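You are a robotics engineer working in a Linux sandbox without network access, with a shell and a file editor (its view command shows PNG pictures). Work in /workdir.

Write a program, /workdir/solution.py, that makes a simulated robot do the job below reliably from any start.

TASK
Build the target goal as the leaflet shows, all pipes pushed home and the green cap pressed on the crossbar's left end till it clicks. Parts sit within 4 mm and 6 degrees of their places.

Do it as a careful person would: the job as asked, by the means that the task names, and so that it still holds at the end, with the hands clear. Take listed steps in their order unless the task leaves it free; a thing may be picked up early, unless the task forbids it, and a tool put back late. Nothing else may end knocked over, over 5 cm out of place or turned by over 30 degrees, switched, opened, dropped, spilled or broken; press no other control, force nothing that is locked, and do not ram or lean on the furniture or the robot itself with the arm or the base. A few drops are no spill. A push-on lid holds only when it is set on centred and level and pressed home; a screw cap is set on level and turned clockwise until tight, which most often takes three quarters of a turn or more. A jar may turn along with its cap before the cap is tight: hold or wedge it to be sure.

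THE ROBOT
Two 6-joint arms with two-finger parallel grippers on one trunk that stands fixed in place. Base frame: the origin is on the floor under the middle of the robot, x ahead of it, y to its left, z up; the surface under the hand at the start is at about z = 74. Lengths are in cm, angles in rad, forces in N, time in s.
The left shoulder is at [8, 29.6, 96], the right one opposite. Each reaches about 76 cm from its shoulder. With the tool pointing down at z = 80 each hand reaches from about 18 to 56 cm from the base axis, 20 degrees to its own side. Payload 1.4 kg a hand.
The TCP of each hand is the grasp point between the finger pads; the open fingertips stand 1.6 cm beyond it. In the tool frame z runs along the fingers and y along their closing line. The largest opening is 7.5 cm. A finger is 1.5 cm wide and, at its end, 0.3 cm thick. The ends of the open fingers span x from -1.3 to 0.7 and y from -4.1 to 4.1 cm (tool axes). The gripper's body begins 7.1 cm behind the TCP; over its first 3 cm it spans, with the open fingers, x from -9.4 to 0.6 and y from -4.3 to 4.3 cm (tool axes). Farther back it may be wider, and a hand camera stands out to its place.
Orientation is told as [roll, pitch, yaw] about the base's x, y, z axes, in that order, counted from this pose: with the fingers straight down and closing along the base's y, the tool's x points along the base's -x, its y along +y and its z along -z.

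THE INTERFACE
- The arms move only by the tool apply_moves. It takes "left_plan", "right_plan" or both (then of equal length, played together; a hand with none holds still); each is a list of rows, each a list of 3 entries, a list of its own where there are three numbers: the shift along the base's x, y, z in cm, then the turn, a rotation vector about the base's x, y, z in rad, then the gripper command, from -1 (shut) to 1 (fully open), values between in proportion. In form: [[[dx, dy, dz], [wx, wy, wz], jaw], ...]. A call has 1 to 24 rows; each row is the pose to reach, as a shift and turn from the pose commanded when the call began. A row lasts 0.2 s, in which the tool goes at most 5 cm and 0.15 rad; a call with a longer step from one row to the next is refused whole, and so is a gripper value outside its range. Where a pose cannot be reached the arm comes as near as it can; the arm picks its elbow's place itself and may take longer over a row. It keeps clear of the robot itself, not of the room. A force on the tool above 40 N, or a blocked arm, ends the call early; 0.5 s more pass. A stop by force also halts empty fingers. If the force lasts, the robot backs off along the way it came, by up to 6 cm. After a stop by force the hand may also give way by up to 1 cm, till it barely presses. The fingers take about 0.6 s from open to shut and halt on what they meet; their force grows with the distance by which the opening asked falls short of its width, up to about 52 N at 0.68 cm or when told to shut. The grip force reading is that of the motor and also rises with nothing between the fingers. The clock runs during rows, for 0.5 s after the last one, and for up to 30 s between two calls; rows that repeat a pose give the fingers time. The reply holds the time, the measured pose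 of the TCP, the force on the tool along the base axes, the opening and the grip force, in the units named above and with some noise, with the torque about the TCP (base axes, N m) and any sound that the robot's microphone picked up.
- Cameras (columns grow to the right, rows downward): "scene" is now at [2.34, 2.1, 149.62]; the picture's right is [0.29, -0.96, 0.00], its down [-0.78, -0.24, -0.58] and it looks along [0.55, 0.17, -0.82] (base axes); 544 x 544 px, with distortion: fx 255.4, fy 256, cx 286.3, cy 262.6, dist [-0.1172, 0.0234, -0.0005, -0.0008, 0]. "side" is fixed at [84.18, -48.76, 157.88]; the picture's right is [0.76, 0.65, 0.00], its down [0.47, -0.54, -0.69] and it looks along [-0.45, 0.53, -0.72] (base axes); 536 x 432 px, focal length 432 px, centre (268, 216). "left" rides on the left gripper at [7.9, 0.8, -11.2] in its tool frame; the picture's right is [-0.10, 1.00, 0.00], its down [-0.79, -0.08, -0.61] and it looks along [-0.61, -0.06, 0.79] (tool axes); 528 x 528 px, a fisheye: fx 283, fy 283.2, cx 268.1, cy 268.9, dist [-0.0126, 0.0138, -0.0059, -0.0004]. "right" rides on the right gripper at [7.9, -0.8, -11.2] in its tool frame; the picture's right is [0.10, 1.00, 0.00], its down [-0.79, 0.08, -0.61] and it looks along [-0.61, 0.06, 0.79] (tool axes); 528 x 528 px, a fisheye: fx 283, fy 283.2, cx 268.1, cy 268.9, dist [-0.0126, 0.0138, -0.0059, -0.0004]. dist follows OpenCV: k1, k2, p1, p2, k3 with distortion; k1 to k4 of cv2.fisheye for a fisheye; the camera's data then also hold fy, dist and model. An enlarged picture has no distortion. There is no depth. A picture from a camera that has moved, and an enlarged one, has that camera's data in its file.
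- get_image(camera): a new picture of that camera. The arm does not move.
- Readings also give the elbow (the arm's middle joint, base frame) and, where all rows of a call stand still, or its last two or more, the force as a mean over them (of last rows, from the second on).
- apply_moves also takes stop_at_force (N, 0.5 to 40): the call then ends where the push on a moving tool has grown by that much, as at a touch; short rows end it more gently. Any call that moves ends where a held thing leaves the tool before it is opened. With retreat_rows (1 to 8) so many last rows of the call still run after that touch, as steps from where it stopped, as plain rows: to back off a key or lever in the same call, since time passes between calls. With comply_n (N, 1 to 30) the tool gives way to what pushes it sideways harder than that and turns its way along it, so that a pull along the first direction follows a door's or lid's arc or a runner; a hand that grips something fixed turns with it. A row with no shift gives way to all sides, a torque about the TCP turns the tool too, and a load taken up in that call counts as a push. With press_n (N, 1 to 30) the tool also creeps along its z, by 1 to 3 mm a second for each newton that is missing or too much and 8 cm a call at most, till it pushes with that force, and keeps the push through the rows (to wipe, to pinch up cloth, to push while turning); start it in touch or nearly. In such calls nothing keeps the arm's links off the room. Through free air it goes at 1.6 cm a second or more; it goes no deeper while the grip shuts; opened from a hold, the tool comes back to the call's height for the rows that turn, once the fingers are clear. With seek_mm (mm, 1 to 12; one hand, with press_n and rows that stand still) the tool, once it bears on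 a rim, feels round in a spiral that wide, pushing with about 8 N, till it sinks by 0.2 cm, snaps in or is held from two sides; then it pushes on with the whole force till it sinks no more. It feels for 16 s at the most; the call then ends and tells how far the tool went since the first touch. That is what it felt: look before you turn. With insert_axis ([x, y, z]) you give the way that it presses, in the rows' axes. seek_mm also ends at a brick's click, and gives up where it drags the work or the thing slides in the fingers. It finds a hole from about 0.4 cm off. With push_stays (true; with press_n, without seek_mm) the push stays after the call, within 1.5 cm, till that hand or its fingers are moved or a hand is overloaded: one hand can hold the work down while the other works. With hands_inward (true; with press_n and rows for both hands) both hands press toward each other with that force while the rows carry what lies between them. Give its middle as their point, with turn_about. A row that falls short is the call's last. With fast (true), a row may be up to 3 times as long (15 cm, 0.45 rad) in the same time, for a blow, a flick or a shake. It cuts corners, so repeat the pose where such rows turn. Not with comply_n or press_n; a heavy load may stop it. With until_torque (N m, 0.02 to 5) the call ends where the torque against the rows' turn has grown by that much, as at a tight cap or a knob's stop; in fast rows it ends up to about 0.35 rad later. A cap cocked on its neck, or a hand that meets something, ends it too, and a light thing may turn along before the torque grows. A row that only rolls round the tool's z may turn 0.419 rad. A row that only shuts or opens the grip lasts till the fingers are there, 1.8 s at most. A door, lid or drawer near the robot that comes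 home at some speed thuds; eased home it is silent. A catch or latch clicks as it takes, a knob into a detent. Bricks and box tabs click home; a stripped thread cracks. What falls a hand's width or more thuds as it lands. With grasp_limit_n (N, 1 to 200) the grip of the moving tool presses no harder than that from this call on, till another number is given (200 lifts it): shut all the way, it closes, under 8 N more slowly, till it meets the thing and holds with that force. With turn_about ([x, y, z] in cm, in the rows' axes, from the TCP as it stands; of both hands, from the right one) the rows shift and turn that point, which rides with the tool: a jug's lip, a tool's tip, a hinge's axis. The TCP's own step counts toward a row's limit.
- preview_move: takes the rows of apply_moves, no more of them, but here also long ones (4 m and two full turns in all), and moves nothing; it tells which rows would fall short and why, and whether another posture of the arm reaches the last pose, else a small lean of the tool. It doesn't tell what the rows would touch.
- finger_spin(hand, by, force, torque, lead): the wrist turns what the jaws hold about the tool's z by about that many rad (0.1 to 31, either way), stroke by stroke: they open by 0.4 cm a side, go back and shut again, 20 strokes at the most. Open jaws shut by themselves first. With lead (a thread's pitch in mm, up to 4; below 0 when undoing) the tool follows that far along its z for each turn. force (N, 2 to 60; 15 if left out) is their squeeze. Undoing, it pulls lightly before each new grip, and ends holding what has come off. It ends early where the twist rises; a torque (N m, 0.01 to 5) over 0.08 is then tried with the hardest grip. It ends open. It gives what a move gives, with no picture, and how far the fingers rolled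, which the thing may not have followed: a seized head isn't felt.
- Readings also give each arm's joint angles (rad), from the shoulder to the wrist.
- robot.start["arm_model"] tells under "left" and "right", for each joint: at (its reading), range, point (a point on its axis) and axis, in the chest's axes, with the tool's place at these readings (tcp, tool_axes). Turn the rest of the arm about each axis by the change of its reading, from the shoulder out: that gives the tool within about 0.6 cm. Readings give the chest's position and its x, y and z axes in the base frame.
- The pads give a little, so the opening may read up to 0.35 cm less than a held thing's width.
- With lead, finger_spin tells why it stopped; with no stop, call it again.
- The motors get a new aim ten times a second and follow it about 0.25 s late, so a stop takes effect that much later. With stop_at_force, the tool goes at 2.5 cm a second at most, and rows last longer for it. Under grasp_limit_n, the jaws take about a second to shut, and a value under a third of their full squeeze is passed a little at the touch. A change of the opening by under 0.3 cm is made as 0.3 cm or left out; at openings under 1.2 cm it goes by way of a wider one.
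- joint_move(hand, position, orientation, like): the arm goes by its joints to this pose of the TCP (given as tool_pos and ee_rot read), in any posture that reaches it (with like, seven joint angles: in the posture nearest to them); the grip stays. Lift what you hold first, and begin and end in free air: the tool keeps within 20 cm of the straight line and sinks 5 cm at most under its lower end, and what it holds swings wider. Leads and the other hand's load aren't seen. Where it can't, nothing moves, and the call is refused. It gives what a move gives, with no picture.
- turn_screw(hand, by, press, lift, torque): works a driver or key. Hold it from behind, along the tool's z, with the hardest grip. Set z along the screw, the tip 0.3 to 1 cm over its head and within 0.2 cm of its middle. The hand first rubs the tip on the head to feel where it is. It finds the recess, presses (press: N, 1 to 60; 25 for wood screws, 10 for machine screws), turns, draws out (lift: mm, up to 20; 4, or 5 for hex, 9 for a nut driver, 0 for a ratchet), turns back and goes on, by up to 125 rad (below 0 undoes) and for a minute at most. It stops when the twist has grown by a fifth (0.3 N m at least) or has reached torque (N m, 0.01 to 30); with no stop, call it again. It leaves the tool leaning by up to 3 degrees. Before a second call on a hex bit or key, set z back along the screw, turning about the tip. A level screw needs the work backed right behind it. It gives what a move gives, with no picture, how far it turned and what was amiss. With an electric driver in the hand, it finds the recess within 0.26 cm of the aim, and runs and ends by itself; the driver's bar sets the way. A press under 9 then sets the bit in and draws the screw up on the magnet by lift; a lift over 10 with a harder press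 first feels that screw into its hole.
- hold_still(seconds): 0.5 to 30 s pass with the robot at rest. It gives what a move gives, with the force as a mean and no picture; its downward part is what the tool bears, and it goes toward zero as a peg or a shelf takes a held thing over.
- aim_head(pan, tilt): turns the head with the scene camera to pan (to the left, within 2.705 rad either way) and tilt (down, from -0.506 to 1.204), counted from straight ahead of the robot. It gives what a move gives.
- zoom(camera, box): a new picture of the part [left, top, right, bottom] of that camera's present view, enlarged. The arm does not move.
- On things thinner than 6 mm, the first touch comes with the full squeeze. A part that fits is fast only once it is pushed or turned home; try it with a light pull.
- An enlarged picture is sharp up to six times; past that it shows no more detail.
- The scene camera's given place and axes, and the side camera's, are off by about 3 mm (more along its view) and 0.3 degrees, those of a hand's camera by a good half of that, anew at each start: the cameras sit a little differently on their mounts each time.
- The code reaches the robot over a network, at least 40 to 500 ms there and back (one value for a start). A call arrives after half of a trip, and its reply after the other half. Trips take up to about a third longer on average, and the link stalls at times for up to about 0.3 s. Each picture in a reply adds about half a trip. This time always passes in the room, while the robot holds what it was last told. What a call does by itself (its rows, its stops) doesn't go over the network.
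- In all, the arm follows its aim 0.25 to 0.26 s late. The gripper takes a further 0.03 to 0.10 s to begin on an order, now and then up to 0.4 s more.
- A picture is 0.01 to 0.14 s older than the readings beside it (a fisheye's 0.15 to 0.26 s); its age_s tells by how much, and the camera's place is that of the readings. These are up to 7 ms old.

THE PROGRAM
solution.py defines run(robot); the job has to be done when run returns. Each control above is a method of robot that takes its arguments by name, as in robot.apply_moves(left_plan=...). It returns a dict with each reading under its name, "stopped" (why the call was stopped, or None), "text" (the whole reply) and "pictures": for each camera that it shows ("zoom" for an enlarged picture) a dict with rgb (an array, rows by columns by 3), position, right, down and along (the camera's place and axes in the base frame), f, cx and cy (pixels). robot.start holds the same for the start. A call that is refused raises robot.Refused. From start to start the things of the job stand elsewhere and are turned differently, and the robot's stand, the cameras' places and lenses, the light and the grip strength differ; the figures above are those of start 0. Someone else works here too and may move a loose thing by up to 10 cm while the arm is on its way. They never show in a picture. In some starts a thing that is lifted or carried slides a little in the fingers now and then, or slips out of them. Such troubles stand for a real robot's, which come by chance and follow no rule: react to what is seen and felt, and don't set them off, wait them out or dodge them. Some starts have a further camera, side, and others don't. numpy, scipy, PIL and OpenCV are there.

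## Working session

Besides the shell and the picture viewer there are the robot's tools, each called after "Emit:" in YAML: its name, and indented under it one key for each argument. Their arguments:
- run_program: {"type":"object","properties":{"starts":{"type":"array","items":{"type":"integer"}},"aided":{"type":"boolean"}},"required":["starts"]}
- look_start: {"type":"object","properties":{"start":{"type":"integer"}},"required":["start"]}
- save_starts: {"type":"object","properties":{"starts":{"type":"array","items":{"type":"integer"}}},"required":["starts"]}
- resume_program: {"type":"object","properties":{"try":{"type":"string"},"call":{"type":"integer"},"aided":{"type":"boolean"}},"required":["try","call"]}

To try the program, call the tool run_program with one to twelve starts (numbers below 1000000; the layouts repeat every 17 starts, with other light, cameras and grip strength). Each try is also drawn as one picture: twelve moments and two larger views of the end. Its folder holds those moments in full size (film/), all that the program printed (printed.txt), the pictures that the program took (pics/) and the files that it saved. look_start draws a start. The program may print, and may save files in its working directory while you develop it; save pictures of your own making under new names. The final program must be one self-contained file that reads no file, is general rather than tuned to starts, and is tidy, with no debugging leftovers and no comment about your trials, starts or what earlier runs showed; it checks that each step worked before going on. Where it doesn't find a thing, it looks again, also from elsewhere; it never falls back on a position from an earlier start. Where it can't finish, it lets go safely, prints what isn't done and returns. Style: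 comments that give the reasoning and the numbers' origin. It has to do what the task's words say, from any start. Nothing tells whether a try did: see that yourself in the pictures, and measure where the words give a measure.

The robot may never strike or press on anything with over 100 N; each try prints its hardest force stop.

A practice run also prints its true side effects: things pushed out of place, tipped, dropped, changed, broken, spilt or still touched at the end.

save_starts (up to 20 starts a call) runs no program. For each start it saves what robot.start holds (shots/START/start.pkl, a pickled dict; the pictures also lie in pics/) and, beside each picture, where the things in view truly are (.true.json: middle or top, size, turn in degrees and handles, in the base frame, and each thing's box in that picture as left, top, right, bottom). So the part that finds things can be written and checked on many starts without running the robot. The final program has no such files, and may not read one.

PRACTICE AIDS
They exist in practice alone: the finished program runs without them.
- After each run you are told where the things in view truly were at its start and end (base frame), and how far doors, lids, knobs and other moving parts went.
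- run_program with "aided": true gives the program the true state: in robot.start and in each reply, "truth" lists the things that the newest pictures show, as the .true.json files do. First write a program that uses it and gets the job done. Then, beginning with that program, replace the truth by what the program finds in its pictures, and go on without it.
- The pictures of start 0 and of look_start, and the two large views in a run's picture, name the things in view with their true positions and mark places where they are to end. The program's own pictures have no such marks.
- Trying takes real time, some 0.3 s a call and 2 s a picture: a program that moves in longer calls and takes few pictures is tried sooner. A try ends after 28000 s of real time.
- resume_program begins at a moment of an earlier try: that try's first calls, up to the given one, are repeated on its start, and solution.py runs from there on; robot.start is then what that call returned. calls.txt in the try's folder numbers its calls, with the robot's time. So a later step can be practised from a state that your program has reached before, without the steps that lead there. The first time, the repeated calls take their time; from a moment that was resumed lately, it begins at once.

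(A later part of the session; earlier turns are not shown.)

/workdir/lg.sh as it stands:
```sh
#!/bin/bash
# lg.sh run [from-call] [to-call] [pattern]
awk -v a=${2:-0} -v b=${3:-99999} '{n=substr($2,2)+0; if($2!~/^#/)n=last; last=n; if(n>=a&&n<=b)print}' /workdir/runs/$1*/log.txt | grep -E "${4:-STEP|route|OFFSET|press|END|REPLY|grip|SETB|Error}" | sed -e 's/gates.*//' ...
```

```bash
cd /workdir && P='DROP|TRUTH [yob][erl][lau]|SETBACK|search [yob][erl][lau].* True|route|RESULT|REPLY'; W=210 ./lg.sh 041_start88 355 640 "$P"; echo; W=210 ./lg.sh 041_start91 520 705 "$P"; echo; W=170 ./lg.sh 041_start95 365 560 "$P" | head -40
```

```text
#359 route yellow target [ 44.93 -41.56 82.53] fit 0.3s
#360 DROP yellow target [ 48.99 -29.82 86.63] 12 28
#362 SETBACK dropped on purpose
#371 search yellow target True [ 55.29 -30.96 74.43] z [ 1. -0.06 0. ] [0.61 0.58 0.4 0.59 0.38 0.39 0. 0. 0. 0. 0. 0. 0. 0. 0. 0.61] 3s
#371 TRUTH yellow target True [ 55.29 -30.96 74.43] | [55.2, -30.5, 75.9] y-98 t79
#371 route yellow target [ 55.29 -30.96 74.43] pick right at[-1. 0. 4.2] z[0.9 0. 0.5] x[ 0.5 0. -0.9] w5.4 0.8s
#374 SETBACK the yellow target is not where it was
#380 search yellow target True [ 55.39 -31.03 74.26] z [ 1. -0.06 0.01] [0. 0.39 0.43 0.61 0. 0.42 0. 0. 0. 0. 0. 0. 0. 0. 0. 0.61] 2s
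#380 TRUTH yellow target True [ 55.39 -31.03 74.26] | [55.2, -30.5, 75.9] y-98 t79
#380 route yellow target [ 55.39 -31.03 74.26] pick right at[-1. 0. 4.2] z[0.9 0. 0.5] x[ 0.5 0. -0.9] w5.4 0.4s
#383 SETBACK the yellow target is not where it was
#389 search yellow target True [ 57.55 -31.84 74.49] z [-0.81 0.58 -0. ] [0.39 0.61 0.4 0. 0.47 0.41 0. 0.41 0.41 0. 0. 0. 0. 0. 0. 0.56] 2s
#389 TRUTH yellow target True [ 57.55 -31.84 74.49] | [55.2, -30.5, 75.9] y-98 t79
#389 route yellow target [ 57.55 -31.84 74.49] pick right at[1. 0. 5.8] z[-0.9 0. -0.5] x[-0.5 0. 0.9] w5.4 0.5s
#392 SETBACK the yellow target is not where it was
#398 search yellow target True [ 53.66 -29.32 77.94] z [ 0. -0. 1.] [0. 0.44 0. 0.39 0.4 0. 0.44 0. 0.56 0. 0. 0. 0. 0. 0. 0.41] 2s
#398 TRUTH yellow target True [ 53.66 -29.32 77.94] | [55.2, -30.5, 75.9] y-98 t79
#398 route yellow target [ 53.66 -29.32 77.94] pick right at[-0.1 0. 4.9] z[ 0.7 0. -0.7] x[-0.7 0. -0.7] w5.4 0.4s
#401 SETBACK the yellow target is not where it was
#407 search yellow target True [ 57.74 -31.57 74.43] z [-0.94 0.34 -0.01] [0. 0. 0. 0.54 0. 0.4 0.37 0.49 0.38 0. 0. 0. 0. 0. 0. 0.53] 2s
#407 TRUTH yellow target True [ 57.74 -31.57 74.43] | [55.2, -30.5, 75.9] y-98 t79
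#407 route yellow target [ 57.74 -31.57 74.43] pick right at[1. 0. 5.8] z[-0.9 0. -0.5] x[-0.5 0. 0.9] w5.4 0.4s
#410 SETBACK the yellow target is not where it was
#416 search yellow target True [ 48.9 -27.4 84.11] z [0.19 0.18 0.97] [0. 0. 0. 0.37 0.41 0. 0.39 0.37 0.48 0. 0.31 0. 0. 0. 0. 0.35] 2s
#416 TRUTH yellow target True [ 48.9 -27.4 84.11] | [55.2, -30.5, 75.9] y-98 t79
#416 route yellow target [ 48.9 -27.4 84.11] pick right at[-0.2 0. 4.9] z[ 0.5 0. -0.9] x[-0.9 0. -0.5] w5.4 0.4s
#419 SETBACK the yellow target is not where it was
#426 TRUTH yellow target False [ 48.91 -27.41 84.11] | [55.2, -30.5, 75.9] y-98 t79
#477 REPLY ["left hand out of reach, approached as far as the arm can: row 8 (row 8: the arm would meet the robot's body; short by 0.3 cm and 0.0 rad)"] None
#477 SETBACK the arm fell short
#477 RESULT yellow target:FAIL/8
#479 route orange target [ 34.3 -41.73 77.93] pick right at[-0.2 0. 4.9] z[ 0.3 0. -1. ] x[-1. 0. -0.3] w5.4 0.4s
#490 route orange target [ 34.98 -41.73 82.48] fit 0.2s
#491 DROP orange target [ 40.85 -30.57 87.32] 11 22
#493 SETBACK dropped on purpose
#503 search orange target True [ 42.66 -31.56 74.59] z [-1. -0.06 -0. ] [0.72 0.71 0.47 0.52 0.45 0.6 0.48 0.33 0.34 0. 0. 0. 0. 0. 0. 0.71] 3s
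#503 TRUTH orange target True [ 42.66 -31.56 74.59] | [43.2, -31.4, 75.0] y-87 t90
#503 route orange target [ 42.66 -31.56 74.59] pick right at[1.3 0. 5.2] z[-1. 0. -0.] x[-0. 0. 1.] w5.4 0.3s
#515 SETBACK something keeps the fingers from the orange target
#517 route orange target [ 42.62 -31.52 74.67] pick right at[1. 0. 5.8] z[-0.9 0. -0.5] x[-0.5 0. 0.9] w5.4 0.4s
#530 SETBACK something keeps the fingers from the orange target
#531 route orange target [ 45.86 -30.91 74.56] pick right at[1. 0. 5.8] z[-0.9 0. -0.5] x[-0.5 0. 0.9] w5.4 0.5s
#543 SETBACK something keeps the fingers from the orange target
#554 search blue target True [ 61.21 -41.75 80.22] z [0.05 0.05 1. ] [0.81 0.82 0.42 0. 0. 0. 0. 0. 0. 0. 0. 0. 0.81] 2s
#554 search black cap True [ 52.82 -34.62 75.28] z [ 0. -0. 1.] [0.93 0.93 0.91 0.93 0.91 0.92 0.92 0.93 0.65 0. 0. 0. 0.93] 2s
#554 TRUTH blue target True [ 61.21 -41.75 80.22] | [61.6, -41.5, 80.4] y-94 t9
#554 TRUTH orange target True [ 48.87 -30.46 74.68] | [49.4, -30.3, 75.0] y-92 t90
#554 TRUTH black cap True [ 52.82 -34.62 75.28] | [53.4, -34.5, 75.7] y-129 t0 [55.8, 0.2, 89.2] y-96 t0
#554 SETBACK no way to bring the orange target to its place
#559 search orange target True [ 48.92 -30.49 74.6 ] z [-1. 0.03 -0. ] [0.77 0. 0.73 0. 0. 0. 0. 0.52 0. 0. 0. 0. 0. 0. 0. 0.77] 2s
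#559 TRUTH blue target True [ 61.28 -41.81 80.13] | [61.6, -41.5, 80.4] y-94 t9
#559 TRUTH orange target True [ 48.92 -30.49 74.6 ] | [49.4, -30.3, 75.0] y-92 t90
#559 TRUTH black cap True [ 52.84 -34.64 75.23] | [53.4, -34.5, 75.7] y-129 t0 [55.8, 0.2, 89.2] y-96 t0
#559 SETBACK no way to bring the orange target to its place
#564 search orange target True [ 46.77 -31.19 74.54] z [ 0.81 0.59 -0. ] [0.67 0.46 0.64 0.78 0. 0. 0. 0.29 0. 0. 0. 0. 0. 0. 0. 0.64] 2s
#564 TRUTH blue target True [ 61.37 -41.87 80.02] | [61.6, -41.5, 80.4] y-94 t9
#564 TRUTH orange target True [ 46.77 -31.19 74.54] | [49.4, -30.3, 75.0] y-92 t90
#564 TRUTH black cap True [ 52.85 -34.64 75.22] | [53.4, -34.5, 75.7] y-129 t0 [55.8, 0.2, 89.2] y-96 t0
#564 route orange target [ 46.77 -31.19 74.54] pick right at[-1. 0. 4.2] z[0.9 0. 0.5] x[ 0.5 0. -0.9] w5.4 0.3s
#580 route orange target [ 46.76 -31.17 79.24] pass at[-0. -0.1 5.8] z[ 0. 0.8 -0.6] x[-0. -0.6 -0.8] w0.8 0.3s
#593 route orange target [34.6 -4.89 85.14] fit 0.2s
#634 REPLY ['heard: thud'] None
#636 SETBACK the orange target is not where it was put

#526 route yellow target [ 39.71 -36.7 82.71] fit 0.3s
#527 DROP yellow target [ 44.12 -28.18 86.38] 12 29
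#529 SETBACK dropped on purpose
#539 search yellow target True [ 44.06 -28.18 77.9 ] z [0.01 0. 1. ] [0.62 0.61 0.62 0.61 0. 0. 0. 0. 0. 0. 0. 0. 0. 0. 0. 0.61] 3s
#539 TRUTH yellow target True [ 44.06 -28.18 77.9 ] | [44.0, -27.9, 78.4] y-90 t0
#539 route yellow target [ 44.06 -28.18 77.9 ] pick right at[-0.2 0. 4.9] z[ 0.5 0. -0.9] x[-0.9 0. -0.5] w5.4 0.4s
#549 route yellow target [ 44.19 -28.06 82.59] fit 0.3s
#583 RESULT yellow target:ok/1
#584 route orange target [ 29.72 -36.62 78.17] pick right at[-0. -0.2 6. ] z[ 0. 0. -1.] x[-0. -1. 0.] w0.8 0.4s
#594 route orange target [ 29.78 -36.65 82.63] fit 0.3s
#595 DROP orange target [ 33.72 -33.47 87.04] 11 27
#596 REPLY ['heard: thud'] None
#597 SETBACK dropped on purpose
#605 search orange target True [ 33.71 -33.62 77.94] z [-0. -0. 1.] [0.47 0.47 0.45 0. 0. 0. 0. 0. 0. 0. 0. 0. 0. 0. 0. 0.46] 2s
#605 TRUTH orange target True [ 33.71 -33.62 77.94] | [33.7, -33.4, 78.4] y-48 t0
#605 route orange target [ 33.71 -33.62 77.94] pick right at[-0.2 0. 4.9] z[ 0.6 0. -0.8] x[-0.8 0. -0.6] w5.4 0.4s
#614 route orange target [ 33.67 -33.36 82.64] fit 0.3s
#642 RESULT orange target:ok/1
#643 route blue target [ 50.61 -36.59 80.12] pick right at[-0.2 0. 8.9] z[ 0.5 0. -0.9] x[-0.9 0. -0.5] w5.4 0.4s
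#655 route blue target [ 50.6 -36.74 84.39] fit 0.4s
#656 DROP blue target [ 50.47 -36.69 98.37] 12 32
#657 REPLY ['heard: thud'] None
#658 SETBACK dropped on purpose
#666 search blue target True [ 60.14 -42.72 75. ] z [ 0.96 -0.22 -0.18] [0.57 0.35 0. 0.37 0. 0.32 0. 0. 0. 0. 0. 0. 0. 0. 0. 0.56] 2s
#666 TRUTH blue target True [ 60.14 -42.72 75. ] | [60.3, -42.4, 75.4] y78 t100
#666 SETBACK no way to bring the blue target to its place
#670 search blue target True [ 60.13 -42.72 75. ] z [ 0.96 -0.22 -0.18] [0.58 0.32 0. 0.34 0.35 0. 0. 0. 0. 0. 0. 0. 0. 0. 0. 0.56] 3s
#670 TRUTH blue target True [ 60.13 -42.72 75. ] | [60.3, -42.4, 75.4] y78 t100
#670 SETBACK no way to bring the blue target to its place
#674 TRUTH blue target False [ 60.13 -42.72 75. ] | [60.3, -42.4, 75.4] y78 t100
#681 search blue target True [ 60.11 -42.18 74.71] z [ 0.95 -0.31 -0.08] [0. 0.79 0. 0.43 0.39 0. 0. 0. 0. 0. 0. 0.83] 2s
#681 route blue target [ 60.11 -42.18 74.71] pick right at[-1. 0. 8.2] z[0.9 0. 0.5] x[ 0.5 0. -0.9] w5.4 0.4s
#686 SETBACK a straight move is out of reach
#687 SETBACK no way to bring the blue target to its place
#693 TRUTH blue target False [ 60.07 -42.6 75.14] | [60.3, -42.4, 75.4] y78 t100
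#697 search blue target True [ 66.42 -42.4 73.98] z [-0.98 -0.22 0.01] [0. 0.38 0.56 0.43 0.59 0.83 0. 0. 0. 0. 0. 0.6 ] 2s
#697 route blue target [ 66.42 -42.4 73.98] pick right at[1. 0. 9.8] z[-0.9 0. -0.5] x[-0.5 0. 0.9] w5.4 0.3s
#699 SETBACK a straight move is out of reach

#367 route yellow target [ 43.71 -35.64 82.35] fit 0.5s
#368 DROP yellow target [ 43.91 -34.68 86.22] 7 27
#370 SETBACK dropped on purpose
#379 search yellow target True [ 39.68 -27.1 74.32] z [ 0.72 0.69 -0. ] [0.78 0.77 0.53 0.54 0.48 0.45 0.35 0.45 0.34 0. 0. 0. 0. 0. 0. 0.78] 2s
#379 TRUTH yellow target True [ 39.68 -27.1 74.32] | [39.8, -26.8, 75.0] y134 t90
#379 TRUTH black cap True [ 57.75 -32.69 76.08] | [58.5, -32.9, 75.7] y-173 t180 [53.3, 5.9, 89.2] y-113 t1
#379 route yellow target [ 39.68 -27.1 74.32] pick right at[-1.3 0. 4.8] z[ 1. 0. -0.] x[-0. 0. -1.] w5.4 0.4s
#388 route yellow target [ 39.7 -26.89 79.13] pass at[-0. -0.2 5.9] z[ 0. 0.4 -0.9] x[-0. -0.9 -0.4] w0.8 0.7s
#402 route yellow target [36.74 7.46 85.5 ] fit 0.4s
#436 RESULT yellow target:ok/1
#438 route orange target [ 33.46 -35.13 78.14] pick right at[-0.2 0. 4.9] z[ 0.3 0. -1. ] x[-1. 0. -0.3] w5.4 0.4s
#448 route orange target [ 33.74 -35.09 82.57] fit 0.3s
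#449 DROP orange target [ 40.1 -31.73 84.37] 7 19
#451 SETBACK dropped on purpose
#460 search orange target True [ 39.31 -25.8 74.55] z [ 0.81 0.59 -0. ] [0.58 0.76 0.69 0.58 0.61 0.65 0.53 0.43 0.44 0. 0. 0. 0. 0. 0. 0.77] 3s
#460 TRUTH orange target True [ 39.31 -25.8 74.55] | [39.5, -25.6, 75.0] y125 t90
#460 TRUTH black cap True [ 57.79 -32.67 76.06] | [58.5, -32.9, 75.7] y-173 t180 [53.3, 5.9, 89.2] y-113 t1
#460 SETBACK no way to bring the orange target to its place
#464 search orange target True [ 40.89 -24.04 74.46] z [-0.46 -0.89 0. ] [0.6 0.66 0.69 0.52 0.6 0.44 0.61 0.58 0. 0. 0. 0. 0. 0. 0. 0.64] 3s
#464 TRUTH orange target True [ 40.89 -24.04 74.46] | [39.5, -25.6, 75.0] y125 t90
#464 TRUTH black cap True [ 57.8 -32.67 76.06] | [58.5, -32.9, 75.7] y-173 t180 [53.3, 5.9, 89.2] y-113 t1
#464 SETBACK no way to bring the orange target to its place
#468 search orange target True [ 39.21 -25.59 74.48] z [0.92 0.39 0. ] [0.61 0.6 0.73 0.59 0.45 0.45 0.43 0.6 0. 0. 0. 0. 0. 0. 0. 0.71] 3s
#468 TRUTH orange target True [ 39.21 -25.59 74.48] | [39.5, -25.6, 75.0] y125 t90
#468 TRUTH black cap True [ 57.8 -32.67 76.06] | [58.5, -32.9, 75.7] y-173 t180 [53.3, 5.9, 89.2] y-113 t1
#468 SETBACK no way to bring the orange target to its place
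#472 search orange target True [ 40.53 -23.91 74.51] z [-0.18 -0.98 0. ] [0.59 0.59 0.64 0. 0.43 0.57 0.42 0. 0. 0. 0. 0. 0. 0. 0. 0.64] 3s
#472 TRUTH orange target True [ 40.53 -23.91 74.51] | [39.5, -25.6, 75.0] y125 t90
#472 TRUTH black cap True [ 57.81 -32.67 76.05] | [58.5, -32.9, 75.7] y-173 t180 [53.3, 5.9, 89.2] y-113 t1
#472 SETBACK no way to bring the orange target to its place
#476 search orange target True [ 38.43 -23.78 77.9 ] z [ 0.01 -0.01 1. ] [0.62 0.42 0. 0.44 0.39 0.57 0.6 0.69 0.64 0. 0. 0. 0. 0. 0. 0.42] 3s
#476 TRUTH orange target True [ 38.43 -23.78 77.9 ] | [39.5, -25.6, 75.0] y125 t90
#476 TRUTH black cap True [ 57.82 -32.66 76.05] | [58.5, -32.9, 75.7] y-173 t180 [53.3, 5.9, 89.2] y-113 t1
#476 route orange target [ 38.43 -23.78 77.9 ] pick right at[-0.2 0. 4.9] z[ 0.5 0. -0.9] x[-0.9 0. -0.5] w5.4 0.4s
#479 SETBACK the orange target is not where it was
#485 search orange target True [ 39.42 -25.85 74.42] z [0.8 0.6 0. ] [0.53 0.8 0.44 0.59 0.44 0.53 0.57 0.42 0.45 0. 0. 0. 0. 0. 0. 0.8 ] 3s
#485 TRUTH orange target True [ 39.42 -25.85 74.42] | [39.5, -25.6, 75.0] y125 t90
#485 TRUTH black cap True [ 57.84 -32.67 76.04] | [58.5, -32.9, 75.7] y-173 t180 [53.3, 5.9, 89.2] y-113 t1
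#485 SETBACK no way to bring the orange target to its place
#489 TRUTH orange target False [ 39.42 -25.85 74.42] | [39.5, -25.6, 75.0] y125 t90
```

```bash
cd /workdir && P='DROP|TRUTH [yob][erl][lau][^c]|SETBACK|search [yob][erl][lau][^c].* True|route|RESULT|REPLY'; W=170 ./lg.sh 041_start86 470 965 "$P"; sed -n 1,100p src/50_arm.py
```

```text
#476 route yellow target [ 41. -31.65 82.58] fit 0.3s
#477 DROP yellow target [ 48.57 -13.17 85.8 ] 12 25
#479 SETBACK dropped on purpose
#488 search yellow target True [ 48.42 -10.26 74.9 ] z [-0.51 -0.86 -0.01] [0.55 0.54 0.47 0.45 0.5 0.37 0.42 0.31 0. 0. 0. 0. 0. 0. 0. 0.52] 2s
#488 TRUTH yellow target True [ 48.42 -10.26 74.9 ] | [46.9, -9.1, 76.6] y169 t120
#488 SETBACK no way to bring the yellow target to its place
#492 search yellow target True [ 46.66 -11.45 74.65] z [0.82 0.55 0.15] [0.51 0.51 0.46 0. 0.4 0. 0.37 0.39 0.36 0. 0. 0. 0. 0. 0. 0.54] 3s
#492 TRUTH yellow target True [ 46.66 -11.45 74.65] | [46.9, -9.1, 76.6] y169 t120
#492 SETBACK no way to bring the yellow target to its place
#497 search yellow target True [ 48.42 -10.26 74.91] z [-0.51 -0.86 -0.01] [0.51 0.5 0.4 0.37 0. 0. 0. 0.39 0.28 0. 0. 0. 0. 0. 0. 0.52] 3s
#497 TRUTH yellow target True [ 48.42 -10.26 74.91] | [46.9, -9.1, 76.6] y169 t120
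#497 SETBACK no way to bring the yellow target to its place
#501 TRUTH yellow target False [ 48.42 -10.26 74.91] | [46.9, -9.1, 76.6] y169 t120
#527 search yellow target True [47.45 -9.66 76.27] z [-0.21 -0.85 -0.48] [0. 0. 0. 0.69 0. 0. 0. 0. 0. 0. 0. 0.75] 2s
#527 SETBACK no way to bring the yellow target to its place
#534 search yellow target True [ 45.79 -10.63 77.53] z [ 0.09 -0.17 0.98] [0.51 0.53 0.35 0.41 0. 0. 0.41 0.44 0. 0. 0. 0. 0. 0. 0. 0.29] 2s
#534 TRUTH yellow target True [ 45.79 -10.63 77.53] | [46.9, -9.1, 76.6] y169 t120
#534 SETBACK no way to bring the yellow target to its place
#538 TRUTH yellow target False [ 45.79 -10.63 77.53] | [46.9, -9.1, 76.6] y169 t120
#599 SETBACK the yellow target is nowhere to be seen
#599 TRUTH yellow target False [ 45.79 -10.63 77.53] | [46.9, -9.1, 76.6] y169 t120
#599 RESULT yellow target:nowhere/7
#601 route orange target [ 30.95 -31.63 78.2 ] pick right at[-0. -0.2 6. ] z[ 0. 0. -1.] x[-0. -1. 0.] w0.8 0.4s
#613 route orange target [ 30.97 -31.59 82.65] fit 0.3s
#614 DROP orange target [ 33.8 -29.94 84.05] 7 31
#616 SETBACK dropped on purpose
#625 search orange target True [ 32.7 -29.28 82.57] z [-0.08 -0.05 1. ] [0. 0.37 0.45 0.26 0. 0.3 0.4 0. 0. 0. 0.41 0. 0. 0. 0. 0.48] 2s
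#625 TRUTH orange target True [ 32.7 -29.28 82.57] | [33.7, -30.3, 76.8] y-63 t64
#625 route orange target [ 32.7 -29.28 82.57] pick right at[-0.2 0. 4.9] z[ 0.5 0. -0.9] x[-0.9 0. -0.5] w5.4 0.4s
#627 SETBACK the orange target is not where it was
#632 search orange target True [ 32.83 -28.78 78.27] z [-0.07 -0.04 1. ] [0.4 0.46 0.27 0.29 0.28 0. 0.31 0. 0. 0. 0.4 0. 0. 0. 0. 0.41] 3s
#632 TRUTH orange target True [ 32.83 -28.78 78.27] | [33.7, -30.3, 76.8] y-63 t64
#632 route orange target [ 32.83 -28.78 78.27] pick right at[-0.2 0. 4.9] z[ 0.5 0.3 -0.8] x[-0.9 0.2 -0.5] w5.4 0.4s
#648 route orange target [ 35.83 -31.3 80.22] fit 0.5s
#661 SETBACK the orange target cannot be made out at its place
#668 route orange target [47.84 -8.56 82.12] fit 0.3s
#723 SETBACK the orange target does not go in
#728 route orange target [47.33 -8.38 82.02] fit 0.3s
#739 SETBACK the orange target cannot be made out at its place
#741 route orange target [47.74 -8.58 83.39] fit 0.5s
#752 SETBACK the orange target cannot be made out at its place
#754 route orange target [47.73 -8.39 83.44] fit 0.4s
#809 SETBACK the orange target does not go in
#814 route orange target [47.74 -8.79 81.87] fit 0.3s
#825 SETBACK the orange target cannot be made out at its place
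#825 RESULT orange target:FAIL/8
#838 route blue target [ 52.71 -30.1 80.02] pick right at[-0.2 0. 8.9] z[ 0.5 0. -0.9] x[-0.9 0. -0.5] w5.4 0.3s
#848 route blue target [ 52.74 -30.05 84.51] fit 0.2s
#849 DROP blue target [48.97 -7.27 89.3 ] 11 18
#851 SETBACK dropped on purpose
#860 search blue target True [ 51.76 -12.68 74.51] z [-0.52 -0.85 -0. ] [0.6 0.48 0.3 0. 0. 0. 0.49 0.32 0.23 0. 0. 0. 0. 0. 0. 0.5 ] 2s
#860 TRUTH blue target True [ 51.76 -12.68 74.51] | [49.5, -11.4, 77.4] y-22 t99
#860 SETBACK no way to bring the blue target to its place
#865 search blue target True [ 51.79 -12.69 74.48] z [-0.53 -0.85 -0. ] [0.48 0.59 0. 0. 0. 0. 0.24 0.29 0.28 0. 0. 0. 0. 0. 0. 0.5 ] 2s
#865 TRUTH blue target True [ 51.79 -12.69 74.48] | [49.5, -11.4, 77.4] y-22 t99
#865 SETBACK no way to bring the blue target to its place
#870 TRUTH blue target False [ 51.79 -12.69 74.48] | [49.5, -11.4, 77.4] y-22 t99
#874 search blue target True [51.5 -7.77 75.19] z [-0.43 -0.88 -0.2 ] [0.62 0.27 0. 0.26 0. 0. 0. 0. 0. 0. 0. 0.63] 2s
#874 SETBACK no way to bring the blue target to its place
#881 search blue target True [ 53.63 -15.39 73.78] z [-1. -0.05 0.09] [0. 0. 0.47 0. 0.59 0. 0.32 0. 0.54 0. 0. 0. 0. 0. 0. 0.51] 2s
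#881 TRUTH blue target True [ 53.63 -15.39 73.78] | [49.5, -11.4, 77.4] y-22 t99
#881 SETBACK no way to bring the blue target to its place
#886 TRUTH blue target False [ 53.63 -15.39 73.78] | [49.5, -11.4, 77.4] y-22 t99
#944 SETBACK the blue target is nowhere to be seen
#944 TRUTH blue target False [ 53.63 -15.39 73.78] | [49.5, -11.4, 77.4] y-22 t99
#944 RESULT blue target:nowhere/6
#946 route long pipe [32.98 21.21 76.71] pick left at[-0.1 0. 8.3] z[ 1. 0. -0.3] x[-0.3 0. -1. ] w2.1 0.8s
#953 route long pipe [33.14 21.22 81.15] fit 0.3s
#954 DROP long pipe [35.76 18.78 83.17] 6 28
#956 SETBACK dropped on purpose
#965 route long pipe [36.33 19.15 75.88] pick right at[-0.1 0. 11.7] z[ 1. 0. -0.3] x[-0.3 0. -1. ] w2.1 1.1s
# ======================================================================================
# The arms. Each joint is a soft spring with dry friction, so the program keeps its own
# account of the joint angles that it has commanded, and leads each joint by its friction.
# ======================================================================================

STIFFNESS = np.array([80, 80, 80, 10, 10, 10.0])     # N m per rad, from pushes on the table
# Friction makes a moving joint trail its command: rad at no load, and more per N m of weight.
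FRICTION = np.array([[8.9, 7.5, 8.0, 12.7, 15.0, 16.0], [0, 1.75, 1.32, 8.5, 20, 0]]) / 1000
DROOP = np.array([0, -0.31, -0.39, -0.8, -10, 0]) / 1000     # rad per N m, whichever way it goes
SCATTER = np.array([2.1, 3.4, 5.0, 3.6, 2.4, 2.5]) / 1000   # of where a moved joint comes to rest
PLAY = np.array([0.145, 0.045, 0.01, 0.055, 0.075, 0.065]) * DEG   # between motor and link
LEVERS = np.array([45, 45, 35, 24, 20, 12.0])        # about how far a rad moves the hand
WANDER = sigmas(0.07, 0.12 * DEG)    # what the model of an arm's errors leaves unexplained
FULL_OPENING = 7.5


class Setback(Exception):
    """A move or step did not work out; it may on another try."""


class Arm(Chain):
    """Where a hand truly is. `value` holds the arm's errors, which the filter learns: a small
    motion each of base and tool, and for each joint an offset, a gain, its sag and its play."""

    def __init__(self, belief, start, name):
        model = start["arm_model"][name]
        super().__init__(model, np.array(start["chest position"]))
        self.belief, self.name = belief, name
        self.command = self.motors = self.at_start = np.array(model["at"])[JOINTS]
        self.adrift = False              # a stop has changed the command to something unknown
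        self.slack = np.zeros(6)         # where each motor is in its play, from -1 to 1
        self.sticking = np.zeros((2, 6))     # friction met lately beyond the model's, down and up
        self.value = np.vstack([np.zeros((5, 6)), -PLAY])
        self.slot = belief.add(self, np.r_[sigmas(0.4, 0.012), sigmas(0.3, 0.02),
                                           np.repeat([0.03, 0.008, 0.004, 0.0005], 6)])
        self.hand = Node(belief, np.eye(4), WANDER, self)
        mount = inv(self.forward(self.motors)) @ camera_pose(start["pictures"][name])
        self.camera = Node(belief, mount, sigmas(0.17, 0.17 * DEG), self.hand)
        self.palm = palm_shape(mount)
        self.palm_skin = skin_of(self.palm, 2.5)
        self.outline = np.vstack([self.palm[0].corners, self.palm[-1].b, 1.6 * Z])
        self.jaw = FULL_OPENING          # the opening asked for
        self.part, self.width = None, 0.0    # what it holds, and how wide that is
        self.anchor = self.motors        # the posture in which it took hold
        self._pose = None, None
        self.read(start)

    @staticmethod
    def moved(value, step):
        return value + step.reshape(6, 6)

    def causes(self, q, slack):
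        return np.array([np.ones(6), q - self.at_start, self.weight(q), slack])

    def read(self, reply):
        motors = np.array(reply[self.name + "_joint angles"])[JOINTS]
        change, self.motors = motors - self.motors, motors
        self.slack = np.clip(self.slack + change / PLAY, -1, 1)
        self.present_causes = self.causes(motors, self.slack)
        self.opening = reply[self.name + "_opening"]
        self.force = np.array(reply.get(self.name + "_mean force", reply[self.name + "_force"]))
        if change.any():
            self.hand.fade(np.exp(-0.04 - 2 * norm(change)), WANDER)
            self.sticking *= np.exp(-2 * norm(change))

    @property
    def q(self):
        """The true angles of the links."""
        return self.motors + np.sum(self.present_causes * self.value[2:], axis=0)

    def motors_for(self, q, slack):
        return q - np.sum(self.causes(q + self.motors - self.q, slack) * self.value[2:], axis=0)

    def _errors(self):
        base, tool = self.value[:2]
        return shift(base[:3]) @ turn(base[3:], self.base), pose(tool[:3], rot(tool[3:]))

    @property
    def pose(self):
        key = self.value.tobytes() + self.present_causes.tobytes()
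        if self._pose[0] != key:
            base, tool = self._errors()
            self._pose = key, base @ self.forward(self.q) @ tool
        return self._pose[1]

    def tool_at(self, q):
        base, tool = self._errors()
        return base @ self.forward(q) @ tool @ self.hand.value

    def posture_for(self, T):
        base, tool = self._errors()
        return self.inverse(inv(base) @ T @ inv(tool @ self.hand.value))

    def twists(self, q, about):
        """Shift of a point of the hand, and its turn, per turn of each joint."""
        _, points, axes = self.links(q)
        return np.concatenate([np.cross(axes, about - points), axes], -1).swapaxes(-1, -2)

    def motion(self):
        G, twists = np.zeros((6, len(self.belief.P))), self.twists(self.q, np.zeros(3))
```

```bash
cd /workdir && cat tmp/pp.py replay.py dev.py; cat src/40_vision.py
```

```text
# pp.py run size cols n1 n2 ... : montage of raw pictures
import sys; from replay import picmap; import glob,subprocess
d=glob.glob('runs/'+sys.argv[1]+'*')[0]; calls,pm=picmap(d)
from PIL import Image,ImageDraw
size,cols=int(sys.argv[2]),int(sys.argv[3]); ns=[int(x) for x in sys.argv[4:] if int(x) in pm]
im=Image.new('RGB',(size*cols,size*((len(ns)+cols-1)//cols)))
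for i,n in enumerate(ns):
    p=Image.open(pm[n][:-4]+'png').convert('RGB').resize((size,size),Image.LANCZOS); ImageDraw.Draw(p).text((2,2),str(n),fill='yellow'); im.paste(p,(i%cols*size,i//cols*size))
im.save('tmp/m.png')
"""replay.py run from_call stop1,stop2,...  : replays recorded replies through the run's own code; pickles the job just before the given calls"""
import os; os.environ.setdefault('OPENBLAS_NUM_THREADS','1')
import sys,glob,json,pickle,numpy as np
from PIL import Image
def picmap(d):
    calls,_=pickle.load(open(d+'/calls.pkl','rb'))
    fs=sorted([f for f in glob.glob(d+'/pics/*.json') if not os.path.basename(f).startswith('000_')],key=lambda f:int(os.path.basename(f).split('_')[0]))
    ns=[c[0] for c in calls if c[3]['pictures']]
    return calls,dict(zip(ns,fs[len(fs)-len(ns):]))
if __name__=='__main__':
    d=os.path.abspath(glob.glob('runs/'+sys.argv[1]+'*')[0]); stops=[int(x) for x in sys.argv[2].split(',')]
    calls,pm=picmap(d); calls={c[0]:c for c in calls}
    G={'__name__':'sol'}; exec(compile(open(d+'/solution_used.py').read(),'sol','exec'),G)
    os.makedirs('tmp/rp',exist_ok=True); os.chdir('tmp/rp')
    class Done(BaseException): pass
    J=[None]
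    class Fake:
        start=pickle.load(open(d+'/start.pkl','rb'))
        class Refused(Exception): pass
        def __getattr__(s,name):
            def f(**k):
                n=G['Tap'].n+1
                if n in stops:
                    G['_P'](open('../st_%s_%d.pkl'%(sys.argv[1],n),'wb')).dump((J[0],n,0)); stops.remove(n)
                    if not stops or any(n<c<min(stops) for c in cps): raise Done
                c=calls[n]; assert c[1]==name,(n,name,c[1])
                r=dict(c[3]); r['pictures']={a:dict(v,rgb=np.array(Image.open(pm[n][:-4]+'png').convert('RGB'))) for a,v in r['pictures'].items()}
                return r
            return f
    cps=[int(f[-8:-4]) for f in glob.glob(d+'/cp_*.pkl')]
    G['Room'].study=G['Room'].study.__closure__[2].cell_contents
    if os.environ.get('HOOK'): exec(open('/workdir/'+os.environ['HOOK']).read(),G)
    while stops:
        tap=G['Tap'](Fake()); c=[c for c in cps if c<min(stops)]
        if c: J[0],G['Tap'].n,tag=G['_load'](d+'/cp_%04d.pkl'%max(c),tap); job=J[0]
        else:
            job=tag=None; init=G['Worker'].__init__
            def i2(s,r): init(s,r); J[0]=s
            G['Worker'].__init__=i2
        try: G['experiment'](tap,job,tag)
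        except Done: pass
import os
os.environ.setdefault('OPENBLAS_NUM_THREADS','1')
import glob,json,pickle,sys,time
from PIL import Image
for _f in sorted(glob.glob('/workdir/src/*.py')): exec(compile(open(_f).read(),_f,'exec'))
from mont import mont
from plot import panel,grid
np.set_printoptions(precision=3,suppress=True,linewidth=200)
def loadpic(f):
    f=f.replace('.png','').replace('.json','')
    d=json.load(open(f+'.json')); d['rgb']=np.array(Image.open(f+'.png').convert('RGB')); return d
def overlay(view,sets,k=2,extra=()):
    im=cv2.resize(np.clip(view.rgb,0,255).astype(np.uint8),None,fx=k,fy=k,interpolation=cv2.INTER_CUBIC)
    for e in sets:
        if not len(e): continue
        off,w=e.match(2.5)
        for p,o,ww in zip(e.uv,off,w):
            cv2.circle(im,tuple(np.round(((p+.5)*k-.5)*8).astype(int).tolist()),8,(0,255,0) if ww>0 and abs(o)<1.2 else (255,0,255),-1,cv2.LINE_AA,3)
    for T,solids in extra:
        eye=apply(inv(T),view.camera.pose[:3,3])
        for s in solids:
            for pts,*_ in s.edges(eye,.15):
                for p in view.pixels(apply(T,pts)):
                    if np.abs(p).max()<2000: cv2.circle(im,tuple(np.round((p+.5)*k-.5).astype(int).tolist()),0,(0,255,255),-1)
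    return im

def loadcp(f):
    u=pickle.Unpickler(open(f,'rb')); u.persistent_load=lambda n: None if n=='TAP' else globals()[n]; job=u.load()[0]; [p.__dict__.setdefault('end_for_end',turn(Y*np.pi,p.middle)) for p in job.parts]; return job
def gname(g):
    R=g.tool[:3,:3]
    if abs(g.width-2.83)<.01 and abs(R[0,2])>.01:
        p=apply(g.tool,(-.2,0,0)); b=-p[0]/R[0,2]; return '(p%d b%.2f h%.2f)'%(round(np.degrees(np.arctan2(R[0,2],-R[2,2]))),b,p[2]+b*R[2,2])
    return 'at%s z%s x%s w%.1f'%(g.tool[:3,3].round(1),R[:,2].round(1),R[:,0].round(1),g.width)
from replay import picmap
def rundir(r): return glob.glob('runs/'+r+'*')[0]
# ======================================================================================
# Pictures, and fitting the parts' edges to them.
# ======================================================================================

# Hue (middle and half width, degrees) and least saturation of the kit's colours.
HUES = {"red": (0, 13, 0.5), "orange": (20, 10, 0.66), "yellow": (51, 12, 0.68),
        "green": (120, 56, 0.25), "blue": (222, 25, 0.36)}
# The share of a part's edge points that fit a picture, the same on its worst side, and their number.
Fit = namedtuple("Fit", "share worst points")
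FITS = 0.42                  # a wrong pose seldom gets this share, a right one nearly always
ABSENT = 0.25                # below this share a part just isn't there
EDGE_BIAS = np.array([0.4, 0.25, 0.25, 0.2, 0.2])    # pixels, see refine()
BINS = 8                     # edge directions told apart in the coarse search


def ramp(value, low, high):
    return np.clip((value - low) / (high - low), 0, 1)


def sample(image, uv):
    """Bilinear values of an image at a 2-d array of places."""
    return cv2.remap(image, uv.astype(np.float32), None, cv2.INTER_LINEAR,
                     borderMode=cv2.BORDER_REPLICATE)


def camera_pose(picture):
    axes = np.array([picture["right"], picture["down"], picture["along"]]).T
    return pose(picture["position"], Rotation.from_matrix(axes).as_matrix())


def white_balance(picture):
    """Gains that undo a camera's colour cast: the palest things in sight are white or grey."""
    pixels = np.asarray(picture["rgb"], float).reshape(-1, 3)
    pixels = pixels[pixels.max(axis=1) < 248]
    paleness = pixels.min(axis=1)
    white = np.median(pixels[paleness >= np.quantile(paleness, 0.97)], axis=0)
    return np.clip(white.mean() / white, 0.88, 1.14)


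class Lens:
    """The projection of one picture."""

    def __init__(self, picture):
        self.f = np.array([picture["f"], picture.get("fy") or picture["f"]])
        self.c = np.array([picture["cx"], picture["cy"]]) - 0.5   # to pixel indices
        self.dist, self.fisheye = picture.get("dist"), picture.get("model") == "fisheye"
        self.size = np.array(picture["rgb"].shape[1::-1])

    def project(self, points):
        """Pixels of points given in the camera's axes; far outside for those behind it."""
        xy, z = points[..., :2], points[..., 2:]
        if self.fisheye:
            r = norm(xy, axis=-1, keepdims=True) + 1e-9
            angle = np.arctan2(r, z)
            bent = angle * np.polyval([*self.dist[::-1], 1], np.minimum(angle, 1.4) ** 2)
            return xy / r * bent * self.f + self.c
        xy = np.where(z > 0.1, xy / np.maximum(z, 0.1), 50.0)
        if self.dist is not None:
            k1, k2, p1, p2, k3 = self.dist
            x, y = xy[..., :1], xy[..., 1:]
            rr = np.minimum(x * x + y * y, 3.0)
            xy = (xy * (1 + rr * (k1 + rr * (k2 + rr * k3)) + 2 * (p1 * y + p2 * x))
                  + rr * np.array([p2, p1]))
        return xy * self.f + self.c

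    def shows(self, uv, margin=3):
        inside = np.all((uv > margin) & (uv < self.size - 1 - margin), axis=-1)
        if self.fisheye:     # the lens leaves the picture's corners black
            inside &= norm(uv - self.c, axis=-1) < 0.56 * self.size[0] - margin
        return inside


class View(Lens):
    """A picture, the node of the camera that took it, and maps of its edges and colours."""

    def __init__(self, picture, camera, balance=(1, 1, 1)):
        super().__init__(picture)
        self.camera = camera
        self.rgb = np.asarray(picture["rgb"], np.float32) * np.float32(balance)
        self.smooth = cv2.GaussianBlur(self.rgb, (0, 0), 0.9)
        self.gx = cv2.Scharr(self.smooth, cv2.CV_32F, 1, 0, scale=1 / 32)
        self.gy = cv2.Scharr(self.smooth, cv2.CV_32F, 0, 1, scale=1 / 32)
        # Most of a picture is plain, so a low quantile of the slope measures the grain.
        self.grain = max(0.25, float(np.quantile(np.hypot(self.gx, self.gy)[::3, ::3], 0.35)))
        # A grey table may pass for white or black, but a part is still lighter or darker than it.
        # Likewise the green cap is greener than the frame's plate.
        logs = np.log(self.smooth + 20)
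        self.shades = {"white": logs.min(axis=2), "black": -logs.max(axis=2),
                       "green": 1.5 * (logs[..., 1] - logs[..., ::2].max(axis=2))}
        self._colours, self._distances = {}, None

    @property
    def eye(self):
        return self.camera.pose[:3, 3]

    def pixels(self, points):
        return self.project(apply(inv(self.camera.pose), points))

    def index(self, uv):
        """Indices of the nearest pixels in the flattened picture."""
        uv = np.clip(uv + 0.5, 0, self.size - 1).astype(np.int32)
        return uv[..., 1] * self.size[0] + uv[..., 0]

    def colour(self, name):
        """How well each pixel suits a colour of the kit, from 0 to 1."""
        if name not in self._colours:
            hue, sat, val = cv2.split(cv2.cvtColor(self.smooth / 255, cv2.COLOR_RGB2HSV))
            if name == "white":
                like = ramp(-sat, -0.36, -0.22) * ramp(val, 0.15, 0.33)
            elif name == "black":
                like = ramp(-val, -0.46, -0.32) * ramp(-sat * val, -0.19, -0.11)
            else:
                middle, width, least = HUES[name]
                off = np.abs((hue - middle + 180) % 360 - 180)
                least = least - 0.15 * ramp(val, 0.93, 1)        # glare washes colours out
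                like = ramp(width - off, -3, 2) * ramp(sat - least, -0.08, 0.04) * ramp(sat * val, 0.04, 0.1)
            self._colours[name] = like.astype(np.float32)
        return self._colours[name]

    def distances(self):
        """For each edge direction, the distance of each pixel from such an edge."""
        if self._distances is None:
            strongest = np.argmax(self.gx ** 2 + self.gy ** 2, axis=2)[..., None]
            gx, gy = (np.take_along_axis(g, strongest, 2)[..., 0] for g in (self.gx, self.gy))
            low = 1.2 + 1.5 * self.grain
            edge = cv2.Canny(np.int16(gx * 50), np.int16(gy * 50), low * 50, low * 100, L2gradient=True) > 0
            angle = np.arctan2(gy, gx) * BINS / np.pi
            self._distances = np.array([
                cv2.distanceTransform(
                    np.uint8(~(edge & (np.abs((angle - k + BINS / 2) % BINS - BINS / 2) < 1))),
                    cv2.DIST_L2, 3) for k in range(BINS)])
        return self._distances


def hidden(points, eye, blockers):
    """Which points are hidden by any of the blockers, each (pose, solids, growth)."""
    result = np.zeros(len(points), bool)
    rays = unit(points - eye)
    for T, solids, grow in blockers:
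        back = inv(T)
        local, local_eye, local_rays = apply(back, points), apply(back, eye), rays @ T[:3, :3]
        for solid in solids:
            to = solid.centre - local_eye
            near = (to @ to - (local_rays @ to) ** 2 < (solid.reach + abs(grow) * 2) ** 2) & ~result
            if near.any():
                result[near] = solid.hides(local[near], local_eye, grow)
    return result


class Edges:
    """Points along the edges of a part that a view should show, some pixels apart."""

    def __init__(self, view, part, blockers=(), T=None, spacing=5.0):
        T = part.pose if T is None else T
        eye = view.eye
        local_eye = apply(inv(T), eye)
        self.view, self.part = view, part
        columns = [[], [], [], [], []]
        for solid in part.solids:
            if solid.colour:
                step = spacing * max(norm(solid.centre - local_eye) - solid.reach / 2, 5) / view.f[0]
                for points, tangent, out, outline in solid.edges(local_eye, step):
                    n = len(points)
                    values = (points, np.broadcast_to(tangent, (n, 3)), np.broadcast_to(out, (n, 3)),
                              np.broadcast_to(outline, n), np.full(n, solid.colour))
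                    for column, value in zip(columns, values):
                        column.append(value)
        columns = [np.concatenate(column) for column in columns]
        points = apply(T, columns[0])
        keep = view.shows(view.pixels(points))
        keep[keep] = ~hidden(points[keep], eye, [(T, part.solids, -0.02), *blockers])
        self.points, self.tangents, self.outward, self.outline, self.colours = (c[keep] for c in columns)
        self.project(T)

    def __len__(self):
        return len(self.points)

    @property
    def ends(self):
        """Which points outline the last 2 cm of a pipe, at either end."""
        middle = self.part.middle[2]
        return self.outline & (np.abs(self.points[:, 2] - middle) > middle - 2)

    @property
    def mouths(self):
        """Which points lie on the thin rim of an opening that faces the camera."""
        return (norm(self.points[:, None] - self.points[~self.outline], axis=2) < 0.3).any(axis=1)

    def project(self, T):
        """Sets the points' pixels, normals, and pixel motion per motion of the part."""
        to_camera = inv(self.view.camera.pose) @ T
        points = apply(to_camera, self.points)
        self.uv = self.view.project(points)
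        slope = np.stack([self.view.project(points + 1e-3 * axis) - self.uv
                          for axis in to_camera[:3, :3].T], axis=2) * 1e3
        along = unit(np.einsum("nij,nj->ni", slope, self.tangents))
        normal = along[:, ::-1] * [1, -1]
        outward = np.einsum("nij,nj,ni->n", slope, self.outward, normal)
        self.normal = normal * np.where(outward < 0, -1, 1)[:, None]
        self.flow = np.concatenate([slope, np.cross(self.points[:, None], slope)], axis=2)

    def motion(self):
        """How the part moves against the camera, in its own axes, with each unknown."""
        return adjoint(inv(self.part.pose)) @ (self.part.motion() - self.view.camera.motion())

    def colour_at(self, offsets):
        """How well the picture suits the part's colour at these offsets along each normal."""
        like = np.zeros((len(self), len(offsets)))
        for name in set(self.colours):
            pick = self.colours == name
            like[pick] = sample(self.view.colour(name), self.across(offsets)[pick])
        return like

    def across(self, offsets):
        return self.uv[:, None] + offsets[None, :, None] * self.normal[:, None]

    def match(self, reach):
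        """Offset along its normal of each point's likeliest edge, and a weight from 0 to 1."""
        view, rows = self.view, np.arange(len(self))
        offsets = np.arange(-np.ceil(reach) - 1, np.ceil(reach) + 2)
        tangent = self.normal[:, ::-1] * [1, -1]
        line = self.across(offsets)
        gx, gy = (sum(sample(g, line + k * tangent[:, None]) for k in (-1.2, 0, 1.2)) / 3
                  for g in (view.gx, view.gy))
        nx, ny = self.normal[:, 0, None, None], self.normal[:, 1, None, None]
        rise = gx * nx + gy * ny
        across, along = norm(rise, axis=2), norm(gx * ny - gy * nx, axis=2)
        before, here, after = across[:, :-2], across[:, 1:-1], across[:, 2:]
        floor = 0.6 + 2.0 * view.grain
        good = (here >= before) & (here > after) & (here > floor) & (along[:, 1:-1] < 0.45 * here)
        # An outline has the part's colour inside it, and that of a black part can't darken outward.
        coloured = np.maximum(*(self.colour_at(offsets[1:-1] - depth) for depth in (2, 4))) > 0.3
        darkens = (self.colours == "black")[:, None] & (rise[:, 1:-1].sum(axis=2) < -12)
        good &= ~self.outline[:, None] | coloured & ~darkens
        strength = good * here / (here + 3 * floor)
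        best = np.argmax(strength * np.sqrt(here) * np.exp(-(offsets[1:-1] / reach) ** 2), axis=1)
        a, b, c = before[rows, best], here[rows, best], after[rows, best]
        peak = np.clip((a - c) / np.minimum(2 * (a - 2 * b + c), -1e-6), -0.5, 0.5)
        return offsets[1:-1][best] + peak, strength[rows, best]

    def found(self):
        """Which points lie on an edge of the picture; enlarged pictures are a little softer."""
        offset, weight = self.match(2.5)
        return (weight > 0) & (np.abs(offset) < 1.2 + self.view.f[0] / 1500)

    def contrast(self, uv, depth, pick):
        """For each row of trial pixels, how clearly (0 to 1) the part's colour ends at each picked point."""
        inside, outside = (self.view.index(uv + k * depth * self.normal[pick]) for k in (-1, 1))
        result = np.zeros(inside.shape)
        for name in set(self.colours[pick]):
            some, like = self.colours[pick] == name, self.view.colour(name).ravel()
            shade = self.view.shades.get(name, like).ravel()
            result[:, some] = like[inside[:, some]] * ramp(shade[inside[:, some]] - shade[outside[:, some]], 0.05, 0.3)
        return result

    def misfit(self, uv, reach, pick):
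        """Mean cost of the picked points for each row of trial pixels: 0 if edges and colours suit."""
        view, normal, index = self.view, self.normal[pick], self.view.index
        bins = np.round(np.arctan2(normal[:, 1], normal[:, 0]) * BINS / np.pi).astype(np.int32) % BINS
        cost = np.minimum(view.distances().ravel()[index(uv) + bins * view.size.prod()] / reach, 1)
        for name in set(self.colours[pick]):
            rim = (self.colours[pick] == name) & self.outline[pick]
            like = view.colour(name).ravel()
            cost[:, rim] += 0.6 * (1 - like[index(uv[:, rim] - 3 * normal[rim])])
            if name != "white":
                cost[:, rim] += 0.3 * like[index(uv[:, rim] + 3 * normal[rim])]
        return cost.mean(axis=1)


def coarse_step(belief, edge_sets, rng):
    """Searches the poses that the belief allows for the one whose edges suit the picture
    best, by narrowing a cloud of random trials, and returns the step to it."""
    total = sum(len(e) for e in edge_sets)
    picks = [rng.permutation(len(e))[:max(8, 200 * len(e) // total)] for e in edge_sets]
    flow = np.concatenate([(e.flow[k] @ e.motion()).reshape(-1, len(belief.P))
                           for e, k in zip(edge_sets, picks)])
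    variance, axes = np.linalg.eigh(belief.P)
    root = axes * np.sqrt(np.maximum(variance, 0))
    variance, axes = np.linalg.eigh((flow @ root).T @ (flow @ root) / (len(flow) / 2))
    sway = np.sqrt(variance[variance > 1.0])         # pixels per standard deviation
    if len(sway) == 0 or sway.max() < 2:
        return np.zeros(len(belief.P))
    basis = root @ axes[:, variance > 1.0]
    moves = np.float32(flow @ basis)
    reach = np.clip(sway.max() / 3, 3, 14)
    trials = rng.normal(size=(int(np.clip(200 * sway.max(), 600, 5000)), len(sway))) * 1.4
    trials[0] = 0
    while True:
        shifts = (np.float32(trials) @ moves.T).reshape(len(trials), -1, 2)
        cost, start = 0.004 * np.sum(trials ** 2, axis=1), 0
        for e, k in zip(edge_sets, picks):
            uv = np.float32(e.uv[k]) + shifts[:, start:start + len(k)]
            cost += e.misfit(uv, reach, k) * len(k) / shifts.shape[1]
            start += len(k)
        best = trials[np.argsort(cost)[:30]]
        if reach < 2.2:
            return basis @ best[0]
        reach *= 0.75
        scatter = rng.normal(size=(600, len(sway))) * np.minimum(0.6 * reach / sway, 0.7)
        trials = np.vstack([best, np.repeat(best, 20, axis=0) + scatter])


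def refine(belief, edge_sets, prior, step, reaches):
    """Iterated Kalman update from the edges found near the predicted ones."""
    P = prior[0]
    for reach in reaches:
        belief.restore(prior, step)
        blocks = []
        for e in edge_sets:
            e.project(e.part.pose)
            # Blur, glare and shading make a part look a little fatter, shifted or squashed. No
            # number of points averages that out, so these are five more unknowns.
            nx, ny = e.normal.T
            J = np.c_[np.einsum("nij,ni->nj", e.flow, e.normal),
                      e.outline, nx, ny, nx * nx - ny * ny, 2 * nx * ny]
            blocks.append((J, *e.match(reach)))
        G = np.vstack([e.motion() for e in edge_sets])
        GP = G @ P
        S, start = GP @ G.T, G @ step
        change = np.zeros((len(blocks), 11))
        for width in (2 * reach, reach, max(0.6 * reach, 1.5)):
            info, pull, biases = np.zeros_like(S), np.zeros(len(S)), []
            for i, ((J, offset, weight), e) in enumerate(zip(blocks, edge_sets)):
                k = slice(6 * i, 6 * i + 6)
                w = weight * np.maximum(1 - ((offset - J @ change[i]) / width) ** 2, 0) ** 2
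                sums = (J.T * w) @ np.c_[J, offset]
                biases.append(inv(sums[6:, 6:11] + np.diag(EDGE_BIAS ** -2)) @ sums[6:])
                sums = sums[:6] - sums[:6, 6:11] @ biases[-1]
                H, g = sums[:, :6], sums[:, 11]
                # The model, too, is only good to 0.1 mm and 0.1 degree.
                A = adjoint(shift(e.points.mean(axis=0)))
                damp = inv(np.eye(6) + H @ A @ np.diag(sigmas(0.01, 0.1 * DEG) ** 2) @ A.T)
                info[k, k], pull[k] = damp @ H, damp @ (g + H @ start[k])
            gain = inv(np.eye(len(S)) + info @ S)
            change[:, :6] = (S @ gain @ pull - start).reshape(-1, 6)
            change[:, 6:] = [bias[:, 11] - bias[:, :6] @ c[:6] for bias, c in zip(biases, change)]
        step = GP.T @ gain @ pull
    belief.restore(prior, step)
    shrink = GP.T @ gain @ info @ GP
    belief.P = P - (shrink + shrink.T) / 2
    return step


def worst_side(scores, normals):
    """The lowest mean score among the sides of an outline. A pipe's long sides fit wherever it
    is along its axis, so its ends have to be judged on their own."""
    sides = np.maximum(normals @ ROUND[::2, :2, 0].T, 0) ** 4
    return np.min((scores @ sides + 0.5) / (sides.sum(axis=0) + 1), axis=-1)


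def best_places(edges, pick, T, places, scale):
    """Shifts the outline of a part at pose T to places 1 cm apart, then more finely around the best
    of them. Returns the few poses that suit best, each with its cost."""
    edges.project(shift(places.mean(axis=0)) @ T)
    for steps in ([0], [-0.33, 0, 0.33]):
        places = (places[:, None] + list(itertools.product(steps, steps, [0]))).reshape(-1, 3)
        uv = edges.view.pixels(places[:, None] + apply(T, edges.points[pick]))
        contrast = edges.contrast(uv, 0.6 * scale, pick)
        costs = (edges.misfit(uv, scale, pick) - contrast.mean(axis=1)
                 - worst_side(contrast, edges.normal[pick]) / 2)
        order = np.argsort(costs)[:10]
        places = places[order]
    return [(cost, shift(place) @ T) for cost, place in zip(costs[order], places)]


def agreement(edges):
    """How well a part lies on the edges of a view."""
    edges.project(edges.part.pose)
    fits, rim = edges.found(), edges.ends if edges.part.is_pipe else edges.outline
    counts = np.where(edges.outline, 1.0, 0.4)       # creases are often too faint to see
    return Fit(np.average(fits, weights=counts), worst_side(fits[rim], edges.normal[rim]), len(fits))


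def overall(fits):
    """One Fit for several: a geometric mean, so that a good one can't make up for a bad one."""
    if not fits:
        return Fit(0.5, 0.3, 0)
    share, worst, points = np.array(list(fits)).T
    means = np.exp(np.average(np.log(np.maximum([share, worst], 0.05)), 1, np.minimum(points, 80)))
    return Fit(*means, points.sum())


def fit(belief, views, parts, blockers, rng):
    """Updates the belief from the edges of these parts in all the views at once, leaving out
    parts that fit badly. Returns the Fit of each part in sight."""
    def trace():
        sets = [Edges(view, part, [b[1:] for b in around if b[0] is not part])
                for view in views for around in [blockers(view.camera)] for part in parts]
        return [e for e in sets if len(e) >= 10]

    prior, results = belief.save(), {}
    while sets := trace():
        step = coarse_step(belief, sets, rng)
        for reaches in ((5, 3.5), (2.5, 2)):
            belief.restore(prior, step)
            sets = trace() or sets
            step = refine(belief, sets, prior, step, reaches)
        seen = [part for part in parts if any(e.part is part for e in sets)]
        results.update({part: overall([agreement(e) for e in sets if e.part is part]) for part in seen})
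        parts = [part for part in seen if results[part].share > FITS]
        if parts == seen:
            break
        belief.restore(prior)
    return results
```

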